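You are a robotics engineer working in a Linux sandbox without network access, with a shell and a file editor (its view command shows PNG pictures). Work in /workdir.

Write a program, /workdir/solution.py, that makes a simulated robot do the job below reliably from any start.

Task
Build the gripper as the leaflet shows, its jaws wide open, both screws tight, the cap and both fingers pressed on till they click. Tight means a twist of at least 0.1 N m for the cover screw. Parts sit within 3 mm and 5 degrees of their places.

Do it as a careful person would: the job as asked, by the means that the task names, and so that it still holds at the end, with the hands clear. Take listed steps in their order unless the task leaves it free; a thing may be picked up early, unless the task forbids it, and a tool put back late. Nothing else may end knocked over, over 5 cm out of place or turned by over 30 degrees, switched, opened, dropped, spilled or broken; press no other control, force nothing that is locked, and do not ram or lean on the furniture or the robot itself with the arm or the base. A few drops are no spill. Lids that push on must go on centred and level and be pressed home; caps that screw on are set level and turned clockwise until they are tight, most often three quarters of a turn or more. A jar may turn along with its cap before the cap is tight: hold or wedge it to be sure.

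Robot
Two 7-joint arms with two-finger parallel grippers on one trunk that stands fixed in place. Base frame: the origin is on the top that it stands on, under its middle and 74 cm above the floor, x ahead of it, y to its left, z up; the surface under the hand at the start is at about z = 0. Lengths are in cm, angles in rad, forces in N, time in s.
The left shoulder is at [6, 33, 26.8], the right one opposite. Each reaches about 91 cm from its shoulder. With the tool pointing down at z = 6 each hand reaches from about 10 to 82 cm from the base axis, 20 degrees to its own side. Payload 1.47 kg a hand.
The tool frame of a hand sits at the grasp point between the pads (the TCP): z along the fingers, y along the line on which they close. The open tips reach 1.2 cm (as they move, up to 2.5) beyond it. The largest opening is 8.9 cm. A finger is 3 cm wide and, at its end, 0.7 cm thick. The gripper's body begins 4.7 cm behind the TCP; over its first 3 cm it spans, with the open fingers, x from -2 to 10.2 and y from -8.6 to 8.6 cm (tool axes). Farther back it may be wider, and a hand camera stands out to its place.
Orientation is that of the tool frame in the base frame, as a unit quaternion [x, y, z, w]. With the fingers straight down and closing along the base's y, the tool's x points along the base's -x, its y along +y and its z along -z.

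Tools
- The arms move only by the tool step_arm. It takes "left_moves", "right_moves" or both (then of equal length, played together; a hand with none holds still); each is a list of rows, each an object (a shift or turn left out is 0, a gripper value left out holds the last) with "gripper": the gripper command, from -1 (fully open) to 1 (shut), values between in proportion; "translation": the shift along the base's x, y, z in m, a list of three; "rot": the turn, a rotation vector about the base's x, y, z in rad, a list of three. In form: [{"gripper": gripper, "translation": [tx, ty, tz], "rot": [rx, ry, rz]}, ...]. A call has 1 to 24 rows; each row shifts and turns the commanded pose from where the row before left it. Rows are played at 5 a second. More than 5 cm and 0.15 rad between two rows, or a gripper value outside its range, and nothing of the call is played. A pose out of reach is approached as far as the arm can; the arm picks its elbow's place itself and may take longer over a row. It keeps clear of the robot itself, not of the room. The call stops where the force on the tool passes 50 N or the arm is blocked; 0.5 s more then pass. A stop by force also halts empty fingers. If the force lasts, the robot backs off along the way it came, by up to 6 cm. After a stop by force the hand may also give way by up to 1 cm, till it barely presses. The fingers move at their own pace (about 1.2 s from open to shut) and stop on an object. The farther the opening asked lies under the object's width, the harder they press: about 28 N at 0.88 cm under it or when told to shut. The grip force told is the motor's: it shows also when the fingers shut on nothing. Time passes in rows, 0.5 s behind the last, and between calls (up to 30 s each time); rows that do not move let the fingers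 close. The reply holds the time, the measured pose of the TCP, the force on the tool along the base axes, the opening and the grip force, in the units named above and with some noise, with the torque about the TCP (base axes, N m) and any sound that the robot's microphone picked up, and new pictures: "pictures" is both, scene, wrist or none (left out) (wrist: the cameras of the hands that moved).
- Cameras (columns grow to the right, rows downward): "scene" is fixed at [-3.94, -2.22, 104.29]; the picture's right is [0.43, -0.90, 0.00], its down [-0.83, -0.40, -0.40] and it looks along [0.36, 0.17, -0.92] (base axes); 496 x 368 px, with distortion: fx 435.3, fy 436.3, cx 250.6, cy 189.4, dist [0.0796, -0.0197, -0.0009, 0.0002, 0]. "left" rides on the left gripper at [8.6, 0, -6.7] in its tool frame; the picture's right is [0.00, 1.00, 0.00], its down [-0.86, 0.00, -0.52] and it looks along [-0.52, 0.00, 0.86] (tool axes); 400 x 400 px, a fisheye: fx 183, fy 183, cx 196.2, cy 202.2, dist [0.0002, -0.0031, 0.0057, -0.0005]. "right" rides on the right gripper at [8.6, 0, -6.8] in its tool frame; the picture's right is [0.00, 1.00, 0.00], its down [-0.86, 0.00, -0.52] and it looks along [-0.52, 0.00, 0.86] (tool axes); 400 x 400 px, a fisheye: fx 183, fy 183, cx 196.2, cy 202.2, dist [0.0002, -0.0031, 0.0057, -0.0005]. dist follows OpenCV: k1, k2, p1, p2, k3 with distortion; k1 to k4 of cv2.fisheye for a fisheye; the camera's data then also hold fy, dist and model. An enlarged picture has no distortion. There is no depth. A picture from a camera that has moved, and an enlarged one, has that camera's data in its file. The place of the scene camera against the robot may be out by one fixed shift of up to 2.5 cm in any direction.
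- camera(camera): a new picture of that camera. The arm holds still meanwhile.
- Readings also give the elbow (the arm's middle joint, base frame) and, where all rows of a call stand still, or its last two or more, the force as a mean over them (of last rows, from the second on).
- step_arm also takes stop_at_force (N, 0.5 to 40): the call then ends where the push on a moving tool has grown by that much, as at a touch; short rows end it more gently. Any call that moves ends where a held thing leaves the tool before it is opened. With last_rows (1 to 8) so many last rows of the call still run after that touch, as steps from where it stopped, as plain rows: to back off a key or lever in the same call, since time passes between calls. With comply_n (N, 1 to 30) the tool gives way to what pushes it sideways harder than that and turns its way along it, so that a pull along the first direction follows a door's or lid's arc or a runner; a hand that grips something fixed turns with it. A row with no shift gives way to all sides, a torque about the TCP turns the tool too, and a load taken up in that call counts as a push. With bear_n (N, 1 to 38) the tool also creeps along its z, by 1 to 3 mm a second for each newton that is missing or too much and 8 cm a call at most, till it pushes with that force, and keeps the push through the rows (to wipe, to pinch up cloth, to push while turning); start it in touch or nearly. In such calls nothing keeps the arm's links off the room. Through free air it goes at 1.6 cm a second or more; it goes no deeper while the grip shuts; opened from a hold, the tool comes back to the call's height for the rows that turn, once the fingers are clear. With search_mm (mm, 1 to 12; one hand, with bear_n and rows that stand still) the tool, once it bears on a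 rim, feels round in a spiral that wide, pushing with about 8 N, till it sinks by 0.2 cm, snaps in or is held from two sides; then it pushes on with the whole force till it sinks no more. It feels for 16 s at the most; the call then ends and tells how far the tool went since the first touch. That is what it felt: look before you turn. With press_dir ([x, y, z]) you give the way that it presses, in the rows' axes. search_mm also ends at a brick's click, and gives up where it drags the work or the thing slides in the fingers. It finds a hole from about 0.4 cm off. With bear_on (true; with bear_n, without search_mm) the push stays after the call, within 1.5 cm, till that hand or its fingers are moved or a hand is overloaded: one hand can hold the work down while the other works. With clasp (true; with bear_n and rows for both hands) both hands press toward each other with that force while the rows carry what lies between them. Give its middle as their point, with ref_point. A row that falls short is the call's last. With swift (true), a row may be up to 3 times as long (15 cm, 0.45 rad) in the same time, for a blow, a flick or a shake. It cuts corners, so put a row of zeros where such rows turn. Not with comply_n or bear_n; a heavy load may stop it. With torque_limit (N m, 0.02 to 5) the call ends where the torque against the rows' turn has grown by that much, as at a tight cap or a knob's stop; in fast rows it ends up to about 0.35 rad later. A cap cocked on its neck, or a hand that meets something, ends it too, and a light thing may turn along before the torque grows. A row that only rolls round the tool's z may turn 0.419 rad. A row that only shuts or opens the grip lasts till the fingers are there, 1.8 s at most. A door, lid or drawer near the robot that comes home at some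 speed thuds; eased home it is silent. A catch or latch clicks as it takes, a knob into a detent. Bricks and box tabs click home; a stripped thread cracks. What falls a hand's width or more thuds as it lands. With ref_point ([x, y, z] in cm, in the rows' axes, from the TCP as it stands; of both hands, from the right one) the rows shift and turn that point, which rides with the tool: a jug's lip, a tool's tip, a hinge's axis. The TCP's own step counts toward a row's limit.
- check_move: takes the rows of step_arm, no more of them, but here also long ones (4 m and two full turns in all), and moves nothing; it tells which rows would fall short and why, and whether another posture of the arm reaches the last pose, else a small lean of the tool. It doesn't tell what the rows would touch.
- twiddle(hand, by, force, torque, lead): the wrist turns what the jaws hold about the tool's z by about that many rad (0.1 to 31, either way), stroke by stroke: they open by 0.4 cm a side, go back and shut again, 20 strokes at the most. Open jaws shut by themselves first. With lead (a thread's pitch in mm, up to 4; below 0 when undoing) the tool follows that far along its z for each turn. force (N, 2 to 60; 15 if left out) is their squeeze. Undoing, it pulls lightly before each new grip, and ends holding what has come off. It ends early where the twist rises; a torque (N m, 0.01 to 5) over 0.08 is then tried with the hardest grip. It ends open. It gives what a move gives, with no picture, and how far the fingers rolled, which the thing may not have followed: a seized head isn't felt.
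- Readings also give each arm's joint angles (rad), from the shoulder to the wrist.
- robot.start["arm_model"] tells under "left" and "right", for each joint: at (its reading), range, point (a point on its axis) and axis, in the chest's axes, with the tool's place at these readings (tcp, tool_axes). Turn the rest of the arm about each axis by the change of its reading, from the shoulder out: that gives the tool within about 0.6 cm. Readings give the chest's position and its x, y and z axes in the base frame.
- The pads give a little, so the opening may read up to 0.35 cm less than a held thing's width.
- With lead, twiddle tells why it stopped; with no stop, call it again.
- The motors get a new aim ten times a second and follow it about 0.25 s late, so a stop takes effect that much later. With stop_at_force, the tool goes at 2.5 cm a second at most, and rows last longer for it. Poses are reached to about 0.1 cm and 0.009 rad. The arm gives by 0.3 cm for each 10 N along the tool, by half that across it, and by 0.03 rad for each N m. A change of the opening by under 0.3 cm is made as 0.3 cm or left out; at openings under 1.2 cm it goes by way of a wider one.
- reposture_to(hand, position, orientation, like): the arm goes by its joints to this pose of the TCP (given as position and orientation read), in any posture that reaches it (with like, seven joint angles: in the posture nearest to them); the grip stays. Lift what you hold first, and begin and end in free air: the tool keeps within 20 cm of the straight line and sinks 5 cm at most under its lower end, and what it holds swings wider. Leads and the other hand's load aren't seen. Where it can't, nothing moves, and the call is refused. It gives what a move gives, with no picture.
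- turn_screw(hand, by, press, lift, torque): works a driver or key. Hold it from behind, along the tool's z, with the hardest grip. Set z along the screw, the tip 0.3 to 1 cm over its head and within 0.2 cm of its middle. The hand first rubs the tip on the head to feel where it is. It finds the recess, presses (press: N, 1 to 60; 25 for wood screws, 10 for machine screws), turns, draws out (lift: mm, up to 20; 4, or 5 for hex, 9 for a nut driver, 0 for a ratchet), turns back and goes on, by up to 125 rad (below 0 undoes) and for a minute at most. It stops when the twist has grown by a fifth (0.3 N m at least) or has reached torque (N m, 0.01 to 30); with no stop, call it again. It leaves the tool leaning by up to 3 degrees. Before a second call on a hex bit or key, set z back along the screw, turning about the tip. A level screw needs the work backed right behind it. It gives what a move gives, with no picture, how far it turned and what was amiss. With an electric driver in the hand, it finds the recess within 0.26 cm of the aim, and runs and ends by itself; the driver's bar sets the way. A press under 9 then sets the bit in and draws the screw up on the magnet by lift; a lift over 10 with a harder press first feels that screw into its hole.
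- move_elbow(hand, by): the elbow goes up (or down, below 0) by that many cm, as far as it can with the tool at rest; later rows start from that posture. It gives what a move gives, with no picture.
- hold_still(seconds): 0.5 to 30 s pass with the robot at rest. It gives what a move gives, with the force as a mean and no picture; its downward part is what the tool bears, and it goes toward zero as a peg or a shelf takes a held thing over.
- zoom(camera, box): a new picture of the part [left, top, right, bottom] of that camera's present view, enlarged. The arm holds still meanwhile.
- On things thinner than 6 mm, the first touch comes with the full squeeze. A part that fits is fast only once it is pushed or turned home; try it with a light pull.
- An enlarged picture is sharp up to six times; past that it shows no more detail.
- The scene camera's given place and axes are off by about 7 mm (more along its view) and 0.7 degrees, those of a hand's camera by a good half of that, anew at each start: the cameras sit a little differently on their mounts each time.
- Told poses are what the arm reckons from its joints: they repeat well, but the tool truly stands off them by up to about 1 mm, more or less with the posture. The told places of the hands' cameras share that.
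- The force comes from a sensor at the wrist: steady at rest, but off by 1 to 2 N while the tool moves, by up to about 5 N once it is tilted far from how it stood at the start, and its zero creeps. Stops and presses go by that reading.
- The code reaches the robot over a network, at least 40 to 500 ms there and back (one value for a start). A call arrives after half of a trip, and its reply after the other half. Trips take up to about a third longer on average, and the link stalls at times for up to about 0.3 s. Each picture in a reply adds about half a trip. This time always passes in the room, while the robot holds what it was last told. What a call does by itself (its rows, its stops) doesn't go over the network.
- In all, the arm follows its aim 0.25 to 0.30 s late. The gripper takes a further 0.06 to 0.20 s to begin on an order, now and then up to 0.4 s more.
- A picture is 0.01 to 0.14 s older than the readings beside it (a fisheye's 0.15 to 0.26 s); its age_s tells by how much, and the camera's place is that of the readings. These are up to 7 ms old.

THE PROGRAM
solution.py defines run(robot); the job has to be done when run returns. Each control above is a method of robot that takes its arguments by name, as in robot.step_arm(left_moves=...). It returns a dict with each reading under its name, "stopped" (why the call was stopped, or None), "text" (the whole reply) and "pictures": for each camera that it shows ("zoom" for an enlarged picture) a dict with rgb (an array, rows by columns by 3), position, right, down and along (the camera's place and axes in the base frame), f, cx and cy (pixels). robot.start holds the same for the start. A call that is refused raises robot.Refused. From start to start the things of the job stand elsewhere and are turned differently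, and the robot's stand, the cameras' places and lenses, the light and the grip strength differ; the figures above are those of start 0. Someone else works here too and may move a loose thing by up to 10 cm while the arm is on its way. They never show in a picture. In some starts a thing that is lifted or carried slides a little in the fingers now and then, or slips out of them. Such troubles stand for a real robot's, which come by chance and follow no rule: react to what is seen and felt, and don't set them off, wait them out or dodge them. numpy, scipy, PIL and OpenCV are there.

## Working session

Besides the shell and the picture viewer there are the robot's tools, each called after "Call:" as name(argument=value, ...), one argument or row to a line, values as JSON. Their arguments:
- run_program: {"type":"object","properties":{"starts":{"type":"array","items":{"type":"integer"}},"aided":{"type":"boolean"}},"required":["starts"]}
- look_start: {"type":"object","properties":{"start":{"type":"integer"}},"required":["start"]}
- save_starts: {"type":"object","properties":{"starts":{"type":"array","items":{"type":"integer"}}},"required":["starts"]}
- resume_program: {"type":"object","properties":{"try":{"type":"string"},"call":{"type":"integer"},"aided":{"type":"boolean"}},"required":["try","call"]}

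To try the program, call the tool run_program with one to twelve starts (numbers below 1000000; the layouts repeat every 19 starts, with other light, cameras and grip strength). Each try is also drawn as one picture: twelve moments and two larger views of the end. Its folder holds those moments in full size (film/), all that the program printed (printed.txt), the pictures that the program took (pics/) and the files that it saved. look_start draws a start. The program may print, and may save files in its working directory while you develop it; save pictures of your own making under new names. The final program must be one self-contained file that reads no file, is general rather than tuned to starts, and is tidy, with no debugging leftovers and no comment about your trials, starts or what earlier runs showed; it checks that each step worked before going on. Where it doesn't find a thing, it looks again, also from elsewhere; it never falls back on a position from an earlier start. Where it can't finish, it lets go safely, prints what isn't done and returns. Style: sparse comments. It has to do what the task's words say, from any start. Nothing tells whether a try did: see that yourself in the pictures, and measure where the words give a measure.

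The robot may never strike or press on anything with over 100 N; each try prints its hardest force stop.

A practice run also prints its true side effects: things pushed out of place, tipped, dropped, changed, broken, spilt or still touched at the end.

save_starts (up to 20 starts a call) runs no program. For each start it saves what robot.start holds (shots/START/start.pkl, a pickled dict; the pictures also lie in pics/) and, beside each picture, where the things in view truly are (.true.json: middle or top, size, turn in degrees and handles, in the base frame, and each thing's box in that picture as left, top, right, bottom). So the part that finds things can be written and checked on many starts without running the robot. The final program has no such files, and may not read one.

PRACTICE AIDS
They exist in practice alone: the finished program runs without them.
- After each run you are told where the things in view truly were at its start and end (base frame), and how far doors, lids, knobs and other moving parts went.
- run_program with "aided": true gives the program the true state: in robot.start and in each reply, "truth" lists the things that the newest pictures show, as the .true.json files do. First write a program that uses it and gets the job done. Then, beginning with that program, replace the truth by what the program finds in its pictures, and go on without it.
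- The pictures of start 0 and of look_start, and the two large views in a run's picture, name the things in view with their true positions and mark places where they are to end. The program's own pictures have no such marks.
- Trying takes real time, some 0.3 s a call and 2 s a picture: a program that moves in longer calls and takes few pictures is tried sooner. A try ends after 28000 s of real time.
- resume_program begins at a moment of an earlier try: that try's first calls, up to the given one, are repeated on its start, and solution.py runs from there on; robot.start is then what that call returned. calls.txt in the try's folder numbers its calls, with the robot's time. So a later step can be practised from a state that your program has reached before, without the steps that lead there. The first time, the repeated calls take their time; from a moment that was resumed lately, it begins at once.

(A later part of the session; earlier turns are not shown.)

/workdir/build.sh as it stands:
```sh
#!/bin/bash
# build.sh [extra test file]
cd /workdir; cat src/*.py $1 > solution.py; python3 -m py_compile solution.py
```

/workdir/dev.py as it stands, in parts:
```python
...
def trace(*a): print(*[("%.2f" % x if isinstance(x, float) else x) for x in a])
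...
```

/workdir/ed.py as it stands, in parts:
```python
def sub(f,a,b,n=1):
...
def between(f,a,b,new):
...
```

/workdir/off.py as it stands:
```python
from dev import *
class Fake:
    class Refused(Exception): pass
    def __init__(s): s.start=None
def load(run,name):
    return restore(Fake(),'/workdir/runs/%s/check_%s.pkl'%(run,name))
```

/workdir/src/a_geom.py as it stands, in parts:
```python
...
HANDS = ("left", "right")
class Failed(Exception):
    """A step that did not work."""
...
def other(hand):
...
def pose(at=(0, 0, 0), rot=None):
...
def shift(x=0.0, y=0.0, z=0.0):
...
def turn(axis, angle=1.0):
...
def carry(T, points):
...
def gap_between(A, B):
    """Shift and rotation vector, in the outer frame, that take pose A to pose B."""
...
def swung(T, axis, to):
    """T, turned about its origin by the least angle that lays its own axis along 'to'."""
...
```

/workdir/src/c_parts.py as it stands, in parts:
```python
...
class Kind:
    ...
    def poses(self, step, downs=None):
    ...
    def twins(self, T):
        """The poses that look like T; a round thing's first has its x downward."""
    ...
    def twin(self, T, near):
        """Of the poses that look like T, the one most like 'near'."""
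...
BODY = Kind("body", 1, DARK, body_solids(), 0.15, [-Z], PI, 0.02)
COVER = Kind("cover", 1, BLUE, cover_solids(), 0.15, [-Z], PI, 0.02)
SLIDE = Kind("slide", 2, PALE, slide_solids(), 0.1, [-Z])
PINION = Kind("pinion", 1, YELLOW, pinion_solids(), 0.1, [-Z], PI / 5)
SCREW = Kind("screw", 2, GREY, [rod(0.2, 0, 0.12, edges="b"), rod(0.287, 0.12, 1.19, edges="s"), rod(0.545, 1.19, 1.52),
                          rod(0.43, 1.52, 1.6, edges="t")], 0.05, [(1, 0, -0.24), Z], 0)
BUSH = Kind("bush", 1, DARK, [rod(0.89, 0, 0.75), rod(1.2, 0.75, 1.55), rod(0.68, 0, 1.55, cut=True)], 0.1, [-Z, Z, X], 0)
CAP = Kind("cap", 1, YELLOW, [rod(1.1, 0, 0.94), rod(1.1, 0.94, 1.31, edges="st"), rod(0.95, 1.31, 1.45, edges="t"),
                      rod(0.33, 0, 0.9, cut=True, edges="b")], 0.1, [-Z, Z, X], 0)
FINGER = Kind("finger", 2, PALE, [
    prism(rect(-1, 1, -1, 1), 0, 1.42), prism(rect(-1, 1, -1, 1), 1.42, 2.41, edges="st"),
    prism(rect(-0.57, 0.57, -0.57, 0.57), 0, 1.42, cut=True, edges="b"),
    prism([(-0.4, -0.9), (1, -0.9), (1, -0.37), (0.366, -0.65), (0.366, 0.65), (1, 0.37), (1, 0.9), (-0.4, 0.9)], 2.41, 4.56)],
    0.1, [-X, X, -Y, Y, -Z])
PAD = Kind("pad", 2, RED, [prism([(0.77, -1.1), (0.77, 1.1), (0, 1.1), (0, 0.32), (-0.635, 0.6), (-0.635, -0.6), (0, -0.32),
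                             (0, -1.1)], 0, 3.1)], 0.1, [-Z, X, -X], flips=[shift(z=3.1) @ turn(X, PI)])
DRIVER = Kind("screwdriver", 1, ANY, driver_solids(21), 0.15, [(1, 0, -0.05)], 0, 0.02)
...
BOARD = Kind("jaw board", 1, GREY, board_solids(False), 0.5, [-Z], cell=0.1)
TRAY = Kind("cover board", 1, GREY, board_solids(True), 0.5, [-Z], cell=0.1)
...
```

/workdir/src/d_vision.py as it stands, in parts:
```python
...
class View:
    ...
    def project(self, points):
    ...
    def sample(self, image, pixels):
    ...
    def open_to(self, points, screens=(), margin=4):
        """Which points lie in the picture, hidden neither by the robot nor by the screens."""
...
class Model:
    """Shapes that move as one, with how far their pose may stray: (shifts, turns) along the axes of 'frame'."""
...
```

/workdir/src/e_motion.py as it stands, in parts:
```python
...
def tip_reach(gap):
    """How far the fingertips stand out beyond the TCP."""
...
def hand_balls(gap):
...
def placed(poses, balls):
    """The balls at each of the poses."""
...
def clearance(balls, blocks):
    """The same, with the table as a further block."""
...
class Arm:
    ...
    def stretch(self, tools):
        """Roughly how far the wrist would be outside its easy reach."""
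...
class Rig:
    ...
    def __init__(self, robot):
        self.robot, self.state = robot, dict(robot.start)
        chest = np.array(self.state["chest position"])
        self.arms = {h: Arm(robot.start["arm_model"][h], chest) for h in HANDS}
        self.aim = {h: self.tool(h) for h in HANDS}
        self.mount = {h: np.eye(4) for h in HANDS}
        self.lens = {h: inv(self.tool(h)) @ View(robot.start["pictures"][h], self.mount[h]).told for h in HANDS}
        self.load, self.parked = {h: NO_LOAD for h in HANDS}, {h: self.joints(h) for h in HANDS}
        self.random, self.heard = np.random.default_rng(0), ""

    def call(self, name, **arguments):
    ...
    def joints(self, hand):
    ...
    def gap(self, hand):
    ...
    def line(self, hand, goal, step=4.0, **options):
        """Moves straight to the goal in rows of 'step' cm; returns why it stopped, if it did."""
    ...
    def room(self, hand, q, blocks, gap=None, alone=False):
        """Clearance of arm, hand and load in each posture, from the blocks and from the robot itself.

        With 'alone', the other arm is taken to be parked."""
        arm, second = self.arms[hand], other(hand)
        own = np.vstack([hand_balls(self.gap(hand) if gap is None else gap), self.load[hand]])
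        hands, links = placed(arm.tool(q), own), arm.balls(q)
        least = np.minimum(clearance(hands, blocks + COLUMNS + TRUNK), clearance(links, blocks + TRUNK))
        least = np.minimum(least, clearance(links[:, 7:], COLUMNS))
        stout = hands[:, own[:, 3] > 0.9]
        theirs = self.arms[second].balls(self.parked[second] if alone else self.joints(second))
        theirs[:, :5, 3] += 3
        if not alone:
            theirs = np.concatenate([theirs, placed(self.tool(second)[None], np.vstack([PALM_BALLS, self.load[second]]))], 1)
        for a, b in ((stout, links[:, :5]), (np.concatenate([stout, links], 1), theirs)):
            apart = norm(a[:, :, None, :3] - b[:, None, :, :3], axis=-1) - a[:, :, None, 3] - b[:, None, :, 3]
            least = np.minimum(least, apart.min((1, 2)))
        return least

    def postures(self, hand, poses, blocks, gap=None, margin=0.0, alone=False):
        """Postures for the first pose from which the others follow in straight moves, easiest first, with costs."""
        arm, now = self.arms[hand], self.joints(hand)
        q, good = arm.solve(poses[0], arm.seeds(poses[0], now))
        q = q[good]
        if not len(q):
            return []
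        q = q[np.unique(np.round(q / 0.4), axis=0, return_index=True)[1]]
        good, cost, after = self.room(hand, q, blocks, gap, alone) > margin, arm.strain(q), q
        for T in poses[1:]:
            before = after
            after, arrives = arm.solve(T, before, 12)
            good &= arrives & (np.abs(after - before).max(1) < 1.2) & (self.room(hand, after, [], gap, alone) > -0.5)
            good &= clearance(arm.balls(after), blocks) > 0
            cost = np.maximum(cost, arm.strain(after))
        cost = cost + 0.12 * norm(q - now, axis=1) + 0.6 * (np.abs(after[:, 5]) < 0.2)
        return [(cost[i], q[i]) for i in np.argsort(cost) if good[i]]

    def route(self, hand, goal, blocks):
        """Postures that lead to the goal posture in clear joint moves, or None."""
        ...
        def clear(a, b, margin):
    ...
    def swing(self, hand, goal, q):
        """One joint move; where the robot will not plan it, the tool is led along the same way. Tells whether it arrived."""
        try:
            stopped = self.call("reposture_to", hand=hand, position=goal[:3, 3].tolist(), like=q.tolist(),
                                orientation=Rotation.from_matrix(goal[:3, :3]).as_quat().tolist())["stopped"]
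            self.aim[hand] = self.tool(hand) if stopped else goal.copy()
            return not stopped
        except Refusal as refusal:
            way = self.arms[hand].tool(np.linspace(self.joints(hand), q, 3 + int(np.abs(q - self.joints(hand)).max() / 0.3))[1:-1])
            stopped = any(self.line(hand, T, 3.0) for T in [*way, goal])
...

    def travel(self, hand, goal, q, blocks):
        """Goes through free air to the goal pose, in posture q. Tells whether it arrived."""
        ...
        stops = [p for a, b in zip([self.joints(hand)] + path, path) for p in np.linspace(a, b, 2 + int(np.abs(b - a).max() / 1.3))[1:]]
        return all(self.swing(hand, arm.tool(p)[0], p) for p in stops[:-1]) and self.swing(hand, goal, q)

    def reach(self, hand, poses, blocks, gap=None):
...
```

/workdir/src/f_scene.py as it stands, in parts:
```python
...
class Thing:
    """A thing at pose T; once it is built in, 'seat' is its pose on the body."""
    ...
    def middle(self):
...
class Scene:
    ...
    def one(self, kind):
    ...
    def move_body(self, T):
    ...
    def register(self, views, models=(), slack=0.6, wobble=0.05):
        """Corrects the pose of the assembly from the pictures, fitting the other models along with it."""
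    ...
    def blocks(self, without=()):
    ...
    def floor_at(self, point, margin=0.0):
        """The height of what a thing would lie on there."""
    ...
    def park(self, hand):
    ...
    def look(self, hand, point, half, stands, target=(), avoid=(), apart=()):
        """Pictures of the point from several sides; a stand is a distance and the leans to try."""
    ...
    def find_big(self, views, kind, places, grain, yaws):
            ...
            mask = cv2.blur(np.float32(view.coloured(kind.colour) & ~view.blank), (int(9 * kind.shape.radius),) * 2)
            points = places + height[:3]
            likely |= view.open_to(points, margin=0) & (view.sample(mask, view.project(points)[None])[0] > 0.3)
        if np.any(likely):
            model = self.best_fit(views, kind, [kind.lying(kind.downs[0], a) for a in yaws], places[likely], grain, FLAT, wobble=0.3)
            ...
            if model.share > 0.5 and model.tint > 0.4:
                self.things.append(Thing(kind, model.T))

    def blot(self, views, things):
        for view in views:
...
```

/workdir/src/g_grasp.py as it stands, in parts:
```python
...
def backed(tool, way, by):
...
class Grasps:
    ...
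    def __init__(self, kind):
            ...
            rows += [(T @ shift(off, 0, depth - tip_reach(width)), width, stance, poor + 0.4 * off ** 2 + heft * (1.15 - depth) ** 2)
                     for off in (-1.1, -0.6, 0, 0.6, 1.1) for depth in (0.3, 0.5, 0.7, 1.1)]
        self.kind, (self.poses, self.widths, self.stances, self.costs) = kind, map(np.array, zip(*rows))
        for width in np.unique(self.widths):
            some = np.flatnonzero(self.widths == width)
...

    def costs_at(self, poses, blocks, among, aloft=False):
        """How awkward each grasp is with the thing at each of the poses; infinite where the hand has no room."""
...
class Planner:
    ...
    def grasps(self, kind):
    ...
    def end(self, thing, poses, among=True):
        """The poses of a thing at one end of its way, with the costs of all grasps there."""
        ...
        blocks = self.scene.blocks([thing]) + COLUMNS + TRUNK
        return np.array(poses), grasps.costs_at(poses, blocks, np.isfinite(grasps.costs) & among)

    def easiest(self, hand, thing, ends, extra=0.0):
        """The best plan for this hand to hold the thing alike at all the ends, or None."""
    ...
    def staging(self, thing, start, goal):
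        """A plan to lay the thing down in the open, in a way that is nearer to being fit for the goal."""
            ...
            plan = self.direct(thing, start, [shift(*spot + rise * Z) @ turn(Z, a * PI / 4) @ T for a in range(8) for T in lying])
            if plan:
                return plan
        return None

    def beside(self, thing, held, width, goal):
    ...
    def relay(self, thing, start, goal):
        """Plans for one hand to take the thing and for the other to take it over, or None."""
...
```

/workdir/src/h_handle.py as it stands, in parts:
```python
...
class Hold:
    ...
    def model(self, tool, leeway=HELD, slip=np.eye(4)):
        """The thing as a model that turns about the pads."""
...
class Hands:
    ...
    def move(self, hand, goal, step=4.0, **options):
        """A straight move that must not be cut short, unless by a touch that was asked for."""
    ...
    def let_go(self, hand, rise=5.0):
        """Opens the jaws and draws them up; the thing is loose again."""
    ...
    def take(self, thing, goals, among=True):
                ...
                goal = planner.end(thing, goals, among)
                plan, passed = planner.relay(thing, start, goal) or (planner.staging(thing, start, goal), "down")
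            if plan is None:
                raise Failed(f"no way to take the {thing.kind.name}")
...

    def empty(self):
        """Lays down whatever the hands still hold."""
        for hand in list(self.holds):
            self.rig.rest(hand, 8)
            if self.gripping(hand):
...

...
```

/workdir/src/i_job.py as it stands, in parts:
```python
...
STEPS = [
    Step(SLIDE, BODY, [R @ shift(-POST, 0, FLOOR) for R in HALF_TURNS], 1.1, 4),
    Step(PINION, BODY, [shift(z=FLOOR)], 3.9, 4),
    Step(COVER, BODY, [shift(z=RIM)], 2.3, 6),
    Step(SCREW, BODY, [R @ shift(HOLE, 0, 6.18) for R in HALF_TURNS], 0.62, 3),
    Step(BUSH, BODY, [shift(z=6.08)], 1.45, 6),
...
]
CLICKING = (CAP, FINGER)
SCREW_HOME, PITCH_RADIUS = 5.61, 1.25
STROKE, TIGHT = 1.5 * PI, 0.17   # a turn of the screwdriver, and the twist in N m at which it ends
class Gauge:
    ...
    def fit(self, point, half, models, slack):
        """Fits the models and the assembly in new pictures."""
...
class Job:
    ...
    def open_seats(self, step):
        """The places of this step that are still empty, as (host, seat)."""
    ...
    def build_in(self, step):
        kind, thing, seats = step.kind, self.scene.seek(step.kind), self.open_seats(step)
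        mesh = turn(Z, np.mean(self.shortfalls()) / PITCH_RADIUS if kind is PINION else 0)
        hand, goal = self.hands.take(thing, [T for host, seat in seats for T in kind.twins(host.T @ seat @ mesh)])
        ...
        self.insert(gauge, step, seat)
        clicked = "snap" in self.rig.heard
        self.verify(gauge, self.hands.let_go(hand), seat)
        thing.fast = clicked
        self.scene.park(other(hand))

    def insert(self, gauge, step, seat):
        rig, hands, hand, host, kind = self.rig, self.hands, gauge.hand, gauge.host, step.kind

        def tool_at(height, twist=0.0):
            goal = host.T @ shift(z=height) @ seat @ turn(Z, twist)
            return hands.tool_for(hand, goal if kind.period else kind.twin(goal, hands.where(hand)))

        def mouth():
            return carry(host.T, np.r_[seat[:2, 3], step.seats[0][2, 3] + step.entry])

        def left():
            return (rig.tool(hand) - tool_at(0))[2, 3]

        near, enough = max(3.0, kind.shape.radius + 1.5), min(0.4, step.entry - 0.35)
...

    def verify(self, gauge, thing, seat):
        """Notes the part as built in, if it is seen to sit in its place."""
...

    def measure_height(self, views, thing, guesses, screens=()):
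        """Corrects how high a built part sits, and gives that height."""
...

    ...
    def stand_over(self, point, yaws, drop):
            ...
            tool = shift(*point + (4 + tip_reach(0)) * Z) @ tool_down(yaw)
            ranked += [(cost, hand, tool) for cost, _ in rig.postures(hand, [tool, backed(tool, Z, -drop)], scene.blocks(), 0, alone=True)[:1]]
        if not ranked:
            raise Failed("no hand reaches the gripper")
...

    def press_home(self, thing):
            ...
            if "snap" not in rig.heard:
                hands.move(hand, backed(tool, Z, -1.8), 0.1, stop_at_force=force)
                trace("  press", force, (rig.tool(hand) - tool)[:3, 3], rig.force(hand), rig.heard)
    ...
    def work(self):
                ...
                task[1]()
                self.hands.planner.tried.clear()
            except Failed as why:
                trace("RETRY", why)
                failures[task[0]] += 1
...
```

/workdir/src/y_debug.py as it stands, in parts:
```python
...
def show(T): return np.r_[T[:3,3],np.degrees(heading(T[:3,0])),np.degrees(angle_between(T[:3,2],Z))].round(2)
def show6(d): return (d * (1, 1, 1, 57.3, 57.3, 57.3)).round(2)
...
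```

```bash
cd /workdir; ls runs/026_start5/*.pkl runs/026_start7/*.pkl runs/026_start3/check_screw* | head -30; cat > t16.py <<'E'
from off import *
import sys,time
job=load(sys.argv[1],sys.argv[2]); sc=job.scene; pl=job.hands.planner
for t in sc.things: print(t.kind.name, t.middle.round(1), '%.2f'%t.sure, t.seen_by, t.seat is not None)
kind={k.name:k for k in (SCREW,COVER,FINGER,PAD,SLIDE,CAP,BUSH,PINION)}[sys.argv[3]]
step=next(s for s in STEPS if s.kind is kind)
for th in [t for t in sc.things if t.kind is kind and t.seat is None]:
    goals=[T for host,seat in job.open_seats(step) for T in kind.twins(host.T@seat)]
    start=pl.end(th,kind.twins(th.T)); goal=pl.end(th,goals)
    g=pl.grasps(kind)
    print(show(th.T),'start grasps',np.isfinite(start[1]).sum(),'goal',np.isfinite(goal[1]).sum(),'both',(np.isfinite(start[1]).any(0)&np.isfinite(goal[1]).any(0)).sum())
    for h in HANDS:
        s=job.rig.arms[h].stretch(start[0][:,None]@g.poses)
        print(h,'within reach',(np.isfinite(start[1])&(s<6)).sum(), (np.isfinite(start[1])&(s<1)).sum())
        t0=time.time(); p=pl.easiest(h,th,[start]); print('  any pick',p and (p.cost,show(p.grasp),show(p.poses[0]@p.grasp)),time.time()-t0)
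E
python3 t16.py 026_start5 screw_244 screw; python3 t16.py 026_start7 cover_223 cover
```

```text
runs/026_start3/check_screw_271.pkl
runs/026_start3/check_screw_315.pkl
runs/026_start3/check_screw_362.pkl
runs/026_start3/check_screw_428.pkl
runs/026_start3/check_screw_475.pkl
runs/026_start3/check_screw_570.pkl
runs/026_start3/check_screw_604.pkl
runs/026_start3/check_screw_641.pkl
runs/026_start3/check_screw_686.pkl
runs/026_start3/check_screw_721.pkl
runs/026_start5/check_cover_196.pkl
runs/026_start5/check_pinion_154.pkl
runs/026_start5/check_screw_236.pkl
runs/026_start5/check_screw_244.pkl
runs/026_start5/check_slide_118.pkl
runs/026_start5/check_slide_82.pkl
runs/026_start5/fits.pkl
runs/026_start7/check_cover_216.pkl
runs/026_start7/check_cover_223.pkl
runs/026_start7/check_pinion_175.pkl
runs/026_start7/check_slide_131.pkl
runs/026_start7/check_slide_81.pkl
runs/026_start7/fits.pkl
leaflet [60.6 -0.2 13.3] 1.00 None False
body [30.3  1.2  4.4] 1.00 None True
cover board [ 36.9 -26.5   0.9] 1.00 None False
jaw board [36.9 26.8  0.5] 1.00 None False
screwdriver [ 44.4 -26.5   2.2] 1.00 None False
pad [32.2 15.4  2.4] 0.87 None False
pad [45.9 46.4  1.5] 0.81 None False
finger [41.2 38.3  1.9] 0.80 None False
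finger [19.7 29.9  0.9] 0.78 None False
bush [ 39.4 -37.    1.8] 0.77 None False
cap [40.3 -1.   0.6] 0.76 None False
screw [ 16.9 -40.7   0.4] 0.73 right False
slide [29.8  2.9  6.7] 0.87 None True
slide [30.8 -0.5  6.7] 0.71 None True
pinion [30.3  1.2  6.3] 0.62 None True
cover [30.3  1.2  6.5] 1.00 None True
[ 16.17 -40.86   0.19  10.48  76.45] start grasps 10 goal 215 both 2
left within reach 0 0
  any pick None 0.004299163818359375
right within reach 0 0
  any pick None 0.0031766891479492188
leaflet [61.3  8.5 13.3] 1.00 None False
body [35.1  6.4  4.4] 1.00 None True
cover board [ 34.9 -16.    0.9] 1.00 None False
jaw board [34.6 38.3  0.4] 1.00 None False
screwdriver [ 42.4 -16.1   2.2] 1.00 None False
cover [ 33.3 -13.3   1.2] 1.00 right False
pad [36.3 32.4  2.4] 0.87 None False
cap [ 55.7 -24.9   0.7] 0.83 None False
bush [25.  18.7  0.7] 0.80 None False
pad [49.3 13.1  1.5] 0.79 None False
finger [47.8 20.   1. ] 0.78 None False
finger [23.7  9.7  0.8] 0.70 None False
screw [26.2 -5.1  1.4] 0.69 None False
screw [18.  -8.   0.4] 0.58 None False
slide [35.5  4.7  6.7] 0.86 None True
slide [34.7  8.2  6.7] 0.81 None True
pinion [35.1  6.4  6.3] 0.48 None True
[ 33.32 -13.25   0.82  90.42   0.04] start grasps 0 goal 84 both 0
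left within reach 0 0
  any pick None 0.002273082733154297
right within reach 0 0
  any pick None 0.00200653076171875
```

```bash
cd /workdir; grep -l "left the tool" runs/*/replies.txt | while read f; do r=$(dirname $f); echo "== $r"; grep -n "left the tool\|closed\|RETRY a thing" $r/trace.txt | grep -B1 "left the tool\|RETRY a thing" | cut -c1-130; done 2>/dev/null | head -60; grep -c "has moved\|no grip" runs/02*/trace.txt
```

```text
== runs/013_start0
295:c213 v81 t346 cpu45 closed right cover gap 5.80 width 5.80 [-0.3  0.1  1.1]
299:c217 v81 t351 cpu45   reply reposture_to {'stopped': 'stopped (right hand): the held thing left the tool; the commanded pose i
300:c217 v81 t351 cpu45 travel right 0.35 [-2.72 10.93  2.36 -0.01 -0.01 -0.13] 351.20 stopped (right hand): the held thing left t
== runs/014_start0
17:c213 v81 t346 cpu2 closed right cover gap 5.80 width 5.80 [-0.3 -0.2  1. ]
19:c217 v81 t351 cpu2   reply reposture_to {'stopped': 'stopped (right hand): the held thing left the tool; the commanded pose is 
20:c217 v81 t351 cpu2 RETRY a thing left the jaws
== runs/016_start0
28:c359 v126 t576 cpu6 closed left screwdriver gap 2.73 width 2.64 [0.3 0.3 1.7]
29:c361 v126 t579 cpu6   reply step_arm {'stopped': 'stopped in row 4 (left hand): the held thing left the tool; the commanded pos
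== runs/017_start0
14:c344 v123 t545 cpu4 closed right screwdriver gap 3.28 width 3.20 [0.5 0.5 0.3]
15:c347 v123 t551 cpu5   reply reposture_to {'stopped': 'stopped (right hand): the held thing left the tool; the commanded pose is
== runs/018_start0
14:c344 v123 t546 cpu4 closed right screwdriver gap 3.31 width 3.20 [-0.1  0.4  0.6]
15:c347 v123 t551 cpu5   reply reposture_to {'stopped': 'stopped (right hand): the held thing left the tool; the commanded pose is
== runs/019_start0
225:c645 v213 t1162 cpu54 closed right finger gap 1.80 width 1.80 [ 0.2  0.4 -0.1]
228:c650 v213 t1173 cpu55   reply reposture_to {'stopped': 'stopped (right hand): the held thing left the tool; the commanded pose
229:c650 v213 t1173 cpu55 RETRY a thing left the jaws
== runs/021_start0
457:c591 v174 t1140 cpu102 closed left screwdriver gap 3.25 width 3.18 [0.3 1.4 1.7]
459:c595 v174 t1146 cpu103   reply reposture_to {'stopped': 'stopped (left hand): the held thing left the tool; the commanded pose
460:c595 v174 t1146 cpu103 RETRY a thing left the jaws
== runs/026_start11
236:c227 v82 t428 cpu59 closed right cover gap 5.80 width 5.80 [-0.9  0.   1.6]
240:c231 v82 t435 cpu59   reply reposture_to {'stopped': 'stopped (right hand): the held thing left the tool; the commanded pose i
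241:c231 v82 t435 cpu59 RETRY a thing left the jaws
runs/020_start0/trace.txt:0
runs/021_start0/trace.txt:0
runs/021_start1/trace.txt:0
runs/021_start4/trace.txt:0
runs/022_start1/trace.txt:0
runs/023_start1/trace.txt:0
runs/024_start1/trace.txt:0
runs/025_start1/trace.txt:0
runs/026_start11/trace.txt:0
runs/026_start13/trace.txt:0
runs/026_start3/trace.txt:7
runs/026_start5/trace.txt:0
runs/026_start7/trace.txt:0
runs/026_start9/trace.txt:0
```

```bash
cd /workdir; cat ed.py; cat dev.py; cat > p1.py <<'E'
from ed import *
sub('src/e_motion.py','''        theirs[:, :5, 3] += 3
''','''        theirs[:, :5, 3] += 3
        theirs[:, 0] = *self.arms[second].points[0], 15   # the robot keeps this far from a shoulder
''')
between('src/e_motion.py','''        except Refusal as refusal:
            way =''','''    def travel(''','''        except Refusal:
            start = self.joints(hand)
            way = [self.aim[hand], *self.arms[hand].tool(np.linspace(start, q, 3 + int(np.abs(q - start).max() / 0.3))[1:-1]), goal]
            for behind, ahead in zip(way, way[1:]):
                if self.line(hand, ahead, 3.0):
                    trace("refused", hand, q, "stuck", self.joints(hand) - q)
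                    self.line(hand, behind, 3.0)
                    return False
            trace("refused", hand, q, "glided", self.joints(hand) - q)
            return np.abs(self.joints(hand) - q).max() < 0.7

''')
sub('src/e_motion.py','''        return all(self.swing(hand, arm.tool(p)[0], p) for p in stops[:-1]) and self.swing(hand, goal, q)
''','''        if all(self.swing(hand, arm.tool(p)[0], p) for p in stops[:-1]) and self.swing(hand, goal, q):
            return True
        self.barred.append((hand, q))
        return False
''')
sub('src/e_motion.py','''        cost = cost + 0.12 * norm(q - now, axis=1) + 0.6 * (np.abs(after[:, 5]) < 0.2)
''','''        cost = cost + 0.12 * norm(q - now, axis=1) + 0.6 * (np.abs(after[:, 5]) < 0.2)
        for barred in [p for h, p in self.barred if h == hand]:
            good &= np.abs(q - barred).max(1) > 0.3
''')
sub('src/e_motion.py','''        self.random, self.heard = np.random.default_rng(0), ""
''','''        self.random, self.heard, self.barred = np.random.default_rng(0), "", []
''')
sub('src/i_job.py','''                self.hands.planner.tried.clear()
''','''                self.hands.planner.tried.clear()
                self.rig.barred.clear()
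''')
sub('src/g_grasp.py','''                     for off in (-1.1, -0.6, 0, 0.6, 1.1) for depth in (0.3, 0.5, 0.7, 1.1)]
''','''                     for off in (-1.1, -0.6, 0, 0.6, 1.1) for depth in (0.3, 0.5, 0.7, 1.1)]
            rows += [(T @ shift(off, 0, 0.28 - tip_reach(width)), width, stance, poor + 3 * heft) for off in (-1.33, 1.33)]
''')
sub('src/g_grasp.py','''        return np.array(poses), grasps.costs_at(poses, blocks, np.isfinite(grasps.costs) & among)
''','''        sunk = self.scene.floor_at(carry(poses[0], thing.kind.shape.middle)) - carry(poses[0], thing.kind.shape.hull)[:, 2].min()
        lifted = shift(z=sunk * (0 < sunk < 0.3)) @ poses
        return np.array(poses), grasps.costs_at(lifted, blocks, np.isfinite(grasps.costs) & among)
''')
sub('src/f_scene.py','''            points = places + height[:3]
            likely |= view.open_to(points, margin=0) & (view.sample(mask, view.project(points)[None])[0] > 0.3)
''','''            seen = view.open_to(places + height[:3], margin=0)
            seen[seen] = mask[tuple(view.project(places[seen] + height[:3]).astype(int).T[::-1])] > 0.3
            likely |= seen
''')
sub('src/f_scene.py','''                self.things.append(Thing(kind, model.T))

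    def blot''','''                self.things.append(Thing(kind, shift(z=-model.T[2, 3] * (kind in (BOARD, TRAY))) @ model.T))

    def blot''')
sub('src/i_job.py','''            ranked += [(cost, hand, tool) for cost, _ in rig.postures(hand, [tool, backed(tool, Z, -drop)], scene.blocks(), 0, alone=True)[:1]]
''','''            found = rig.postures(hand, [tool, backed(tool, Z, -drop)], scene.blocks(), 0, alone=True)
            ranked += [(cost + 0.1 * norm(point - rig.arms[hand].foot), hand, tool) for cost, _ in found[:1]]
''')
sub('src/i_job.py','''hands.move(hand, backed(tool, Z, -1.8), 0.1, stop_at_force=force)''','''rig.line(hand, backed(tool, Z, -0.085 * force), 0.13, stop_at_force=force)''')
sub('src/h_handle.py','''        """Lays down whatever the hands still hold."""
        for hand in list(self.holds):
''','''        """Lifts a hand that is still among the things, and lays down whatever the hands hold."""
        for hand in HANDS:
            tool, balls = self.rig.tool(hand), np.vstack([hand_balls(self.rig.gap(hand)), self.rig.load[hand]])
            if clearance(placed(tool[None], balls), self.scene.blocks())[0] < 0.5:
                self.rig.line(hand, backed(tool, Z, 5), 0.6)
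        for hand in list(self.holds):
''')
E
python3 p1.py && ./build.sh && python3 t16.py 026_start5 screw_244 screw | tail -5; python3 t16.py 026_start7 cover_223 cover | tail -5;  python3 t16.py 026_start3 screw_315 screw | tail -10
```

```text
def sub(f,a,b,n=1):
    f='/workdir/src/'+f; s=open(f).read(); assert a in s,(f,a); open(f,'w').write(s.replace(a,b,n))
def between(f,a,b,new):
    f='/workdir/src/'+f; s=open(f).read(); i=s.index(a); j=s.index(b,i) if b else len(s); open(f,'w').write(s[:i]+new+s[j:])
import glob,pickle,os,json
for _f in sorted(glob.glob('/workdir/src/*.py')):
    exec(compile(open(_f).read(),_f,'exec'))
from mt import mont
np.set_printoptions(precision=3,suppress=True,linewidth=170)
def draw(view,items,scale=2,gam=0.7,screens=(),r=14):
    im=cv2.resize(view.rgb[...,::-1],None,fx=scale,fy=scale,interpolation=cv2.INTER_CUBIC)
    im=(255*(im/255.)**gam).astype(np.uint8)
    pts,tan,_=Model(list(items),np.eye(4),[1]*6).outline(view,list(screens)) if items else ([],0,0)
    if not len(pts): return im
    px,n=view.normals(pts,tan)
    miss,st,_=view.nearest_edges(px,n,0.8,2.0)
    for p,m,s in zip(px,miss,st):
        q=((p+0.5)*scale-0.5)*16
        cv2.circle(im,(int(q[0]),int(q[1])),r,(0,255,0) if s>0.5 and abs(m)<1.3 else (255,0,255),-1,cv2.LINE_AA,4)
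    return im
def trace(*a): print(*[("%.2f" % x if isinstance(x, float) else x) for x in a])
def loadview(d,n,mount=None):
    m=pickle.load(open(f'{d}/views/{n:03d}.pkl','rb')); T=m['told']
    v=View(dict(rgb=cv2.imread(f'{d}/views/{n:03d}.jpg')[...,::-1].copy(),f=m['f'],cx=m['centre'][0],cy=m['centre'][1],position=T[:3,3],right=T[:3,0],down=T[:3,1],along=T[:3,2]),m['mount'] if mount is None else mount[m['hand']])
    v.hand=m['hand']; v.tools=m['tools'] if 'tools' in m else [(m['tool'],m['gap'])]
    v.screens=ROBOT+[s for T,g in v.tools for s in hand_screens(T,g)]
    return v
def truth(i):
    seen={}
    for c in ['scene','left','right']:
        for t in json.load(open(f'/workdir/shots/{i%19}/pics/000_{c}.true.json'))['things']: seen[(t['name'],tuple(t['centre']))]=t
    return list(seen.values())
def show(T): return np.r_[T[:3,3],np.degrees(heading(T[:3,0])),np.degrees(angle_between(T[:3,2],Z))].round(2)
def loadall(d,mount=None): return [loadview(d,int(os.path.basename(f)[:3]),mount) for f in sorted(glob.glob(d+'/views/*.pkl'))]
def mosaic(views,s=4,z=0):
    xs=np.arange(80,-8,-1/s); ys=np.arange(80,-80,-1/s); YY,XX=np.meshgrid(ys,xs); P=np.dstack([XX,YY,0*XX+z])
    best=np.full(XX.shape,1e9); out=np.zeros(XX.shape+(3,),np.uint8)
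    for v in views:
        uv=v.project(P).astype(np.float32); d=np.abs(uv-200).max(2); m=(d<best)&(d<200); best[m]=d[m]
        out[m]=cv2.remap(cv2.GaussianBlur(v.rgb,(0,0),0.3*12/s)[...,::-1],uv,None,cv2.INTER_LINEAR)[m]
    return out
[ 33.32 -13.25   0.82  90.42   0.04] start grasps 0 goal 84 both 0
left within reach 0 0
  any pick None 0.002320528030395508
right within reach 0 0
  any pick None 0.0021288394927978516
[ 18.53 -37.93   0.25  63.35  76.48] start grasps 18 goal 226 both 3
left within reach 14 4
  any pick (np.float64(2.1346036402643556), array([ -2.45,   0.  ,   1.5 , 180.  , 120.  ]), array([  18.93,  -37.14,    2.99, -116.65,  163.52])) 0.022576570510864258
right within reach 2 0
  any pick (np.float64(4.074098262211345), array([ -2.33,   0.  ,   2.13, 180.  , 135.  ]), array([  19.22,  -36.56,    3.02, -116.65,  148.52])) 0.038948774337768555
[37.75 -5.22  0.23 98.94 80.61] start grasps 0 goal 226 both 0
left within reach 0 0
  any pick None 0.004847049713134766
right within reach 0 0
  any pick None 0.003166675567626953Traceback (most recent call last):
  File "/workdir/p1.py", line 2, in <module>
    sub('src/e_motion.py','''        theirs[:, :5, 3] += 3
    ~~~^^^^^^^^^^^^^^^^^^^^^^^^^^^^^^^^^^^^^^^^^^^^^^^^^^^
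    ''','''        theirs[:, :5, 3] += 3
    ^^^^^^^^^^^^^^^^^^^^^^^^^^^^^^^^^^^^
            theirs[:, 0] = *self.arms[second].points[0], 15   # the robot keeps this far from a shoulder
            ^^^^^^^^^^^^^^^^^^^^^^^^^^^^^^^^^^^^^^^^^^^^^^^^^^^^^^^^^^^^^^^^^^^^^^^^^^^^^^^^^^^^^^^^^^^^
    ''')
    ^^^^
  File "/workdir/ed.py", line 2, in sub
    f='/workdir/src/'+f; s=open(f).read(); assert a in s,(f,a); open(f,'w').write(s.replace(a,b,n))
                           ~~~~^^^
FileNotFoundError: [Errno 2] No such file or directory: '/workdir/src/src/e_motion.py'
```

```bash
cd /workdir; sed -i "s#'src/#'#" p1.py; python3 p1.py && ./build.sh && python3 t16.py 026_start5 screw_244 screw | tail -5; python3 t16.py 026_start7 cover_223 cover | tail -5;  python3 t16.py 026_start3 screw_315 screw | tail -10; grep candidate runs/026_start3/trace.txt | head -24 | cut -c1-90
```

```text
[ 16.17 -40.86   0.19  10.48  76.45] start grasps 23 goal 358 both 4
left within reach 0 0
  any pick None 0.004761695861816406
right within reach 7 5
  any pick (np.float64(2.477530793191879), array([ -2.33,   0.  ,   2.13,  -0.  , 135.  ]), array([ 17.67, -40.58,   2.95,  10.48, 148.55])) 0.037793874740600586
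[ 33.32 -13.25   0.82  90.42   0.04] start grasps 164 goal 202 both 86
left within reach 160 152
  any pick (np.float64(2.9843415621825073), array([ -0.  ,   0.  ,   2.32, 180.  , 180.  ]), array([ 33.32, -13.26,   3.13,  90.42, 179.96])) 0.02023005485534668
right within reach 164 164
  any pick (np.float64(2.899958033886172), array([ -0.  ,   0.  ,   2.32, 180.  , 180.  ]), array([ 33.32, -13.26,   3.13,  90.42, 179.96])) 0.018870830535888672
[ 18.53 -37.93   0.25  63.35  76.48] start grasps 32 goal 370 both 4
left within reach 21 9
  any pick None 0.11468982696533203
right within reach 8 2
  any pick (np.float64(4.074098262211345), array([ -2.33,   0.  ,   2.13, 180.  , 135.  ]), array([  19.22,  -36.56,    3.02, -116.65,  148.52])) 0.03519940376281738
[37.75 -5.22  0.23 98.94 80.61] start grasps 0 goal 370 both 0
left within reach 0 0
  any pick None 0.004584074020385742
right within reach 0 0
  any pick None 0.003107786178588867
c81 v38 t116 cpu32 candidate finger [31.76 24.82  2.03] 0.90
c81 v38 t116 cpu32 candidate slide [39.16 48.57  2.74] 0.83
c81 v38 t116 cpu32 candidate pad [39.4  15.51  1.55] 0.82
c81 v38 t116 cpu32 candidate slide [21.33 37.44  2.61] 0.77
c81 v38 t116 cpu32 candidate pad [36.4  -5.19  1.54] 0.77
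c81 v38 t116 cpu32 candidate pinion [40.12  0.92  1.31] 0.72
c81 v38 t116 cpu32 candidate cap [26.39 -5.36  0.68] 0.71
c81 v38 t116 cpu32 candidate bush [ 16.51 -21.51   0.74] 0.67
c81 v38 t116 cpu32 candidate screw [ 19.19 -37.2    0.45] 0.67
c81 v38 t116 cpu32 candidate finger [14.25 26.79  1.76] 0.60
c81 v38 t116 cpu32 candidate bush [ 36.66 -13.32   2.14] 0.39
c81 v38 t116 cpu32 candidate screw [42.95 23.31  0.41] 0.26
c81 v38 t116 cpu32 candidate screw [ 44.49 -33.11   0.49] 0.23
c81 v38 t116 cpu32 candidate finger [ 64.38 -13.71   1.4 ] 0.20
c81 v38 t116 cpu32 candidate screw [13.21 25.57  0.43] 0.19
c81 v38 t116 cpu32 candidate screw [ 36.86 -31.     1.33] 0.19
c81 v38 t116 cpu32 candidate screw [13.57 28.75  0.4 ] 0.18
c81 v38 t116 cpu32 candidate screw [44.12 -9.48  0.38] 0.16
c81 v38 t116 cpu32 candidate bush [ 37.88 -30.37   1.18] 0.16
c189 v71 t310 cpu48 candidate pinion [41.12  8.87  1.31] 0.65
c189 v71 t310 cpu48 candidate screw [37.58 -4.45  0.36] 0.53
c189 v71 t310 cpu48 candidate screw [ 35.78 -12.98   1.32] 0.42
c189 v71 t310 cpu48 candidate screw [ 40.91 -12.07   1.26] 0.41
c189 v71 t310 cpu48 candidate screw [17.31 -2.08  0.38] 0.31
```

```bash
cd /workdir; cat > p2.py <<'E'
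from ed import *
sub('h_handle.py','''                plan, passed = planner.relay(thing, start, goal) or (planner.staging(thing, start, goal), "down")
''','''                ways = [lambda: planner.staging(thing, start, goal), lambda: planner.relay(thing, start, goal)]
                first, second = ways[::-1] if thing.kind is DRIVER or len(planner.tried) % 4 == 3 else ways
                plan, passed = first() or second() or (None, None)
''')
sub('g_grasp.py','''            if plan:
                return plan
        return None
''','''            if plan:
                return plan, "down"
        return None
''')
sub('i_job.py','''        mesh = turn(Z,''','''        if any(self.has_fallen_in(thing, *place) for place in seats):
            return
        mesh = turn(Z,''')
between('i_job.py','''        clicked = "snap" in self.rig.heard
''','''    def insert(''','''        clicked = "snap" in self.rig.heard
        self.hands.let_go(hand)
        part = Model(kind.shape, host.T @ seat, SEATED)
        gauge.fit(thing.middle, max(4.5, kind.shape.radius + 1.5), [part], 0.4)
        if not self.accept(thing, part, host.seat @ seat):
            raise Failed(f"the {kind.name} does not sit in its place")
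        thing.fast = clicked
        self.scene.park(other(hand))

    def has_fallen_in(self, thing, host, seat):
        scene, shape = self.scene, thing.kind.shape
        if norm(thing.middle - carry(host.T @ seat, shape.middle)) > 0.8:
            return False
        part = Model(shape, thing.T, SEATED)
        scene.register(scene.look(thing.seen_by, thing.middle, 8, [(22, 0.7, 0.4)] * 2, scene.things), [part])
        return self.accept(thing, part, host.seat @ seat)

''')
between('i_job.py','''    def verify(''','''    def measure_height(''','''    def accept(self, thing, part, wanted):
        """Notes the thing as built in, if its model sits where it is wanted on the body."""
        scene, kind, thing.T = self.scene, thing.kind, part.T
        found = kind.twin(inv(scene.one(BODY).T) @ part.T, wanted)
        off = gap_between(wanted @ pose(kind.shape.middle), found @ pose(kind.shape.middle))
        trace("verify", kind.name, show6(off), part.share, part.least, "body", show(scene.one(BODY).T))
        if part.share < 0.5 or norm(off[:2]) > 0.25 or abs(off[2]) > 0.3 or norm(off[3:5 if kind is PINION else 6]) > 0.08:
            return False
        thing.seat = swung(found @ pose(kind.shape.middle), Z, wanted[:3, 2]) @ pose(-kind.shape.middle)
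        scene.move_body(scene.one(BODY).T)
        return True

''')
sub('i_job.py','''CLICKING = (CAP, FINGER)
''','''CLICKING, SEATED = (CAP, FINGER), (0.3, 0.3, 0.3, 0.1, 0.1, 0.1)
''')
E
python3 p2.py && ./build.sh; cat > sm.sh <<'E'
#!/bin/bash
# sm.sh RUN... : short account of runs
for r in "$@"; do echo "== $r"; grep "RETRY\|refused.*stuck\|NO POSE\|reply.*stopped\|felt" /workdir/runs/$r/trace.txt | grep -v "touch\|torque grew\|sank and bears" | cut -c1-${W:-130} | head -${N:-14}; done
E
chmod +x sm.sh
```

```text
(no output)
```

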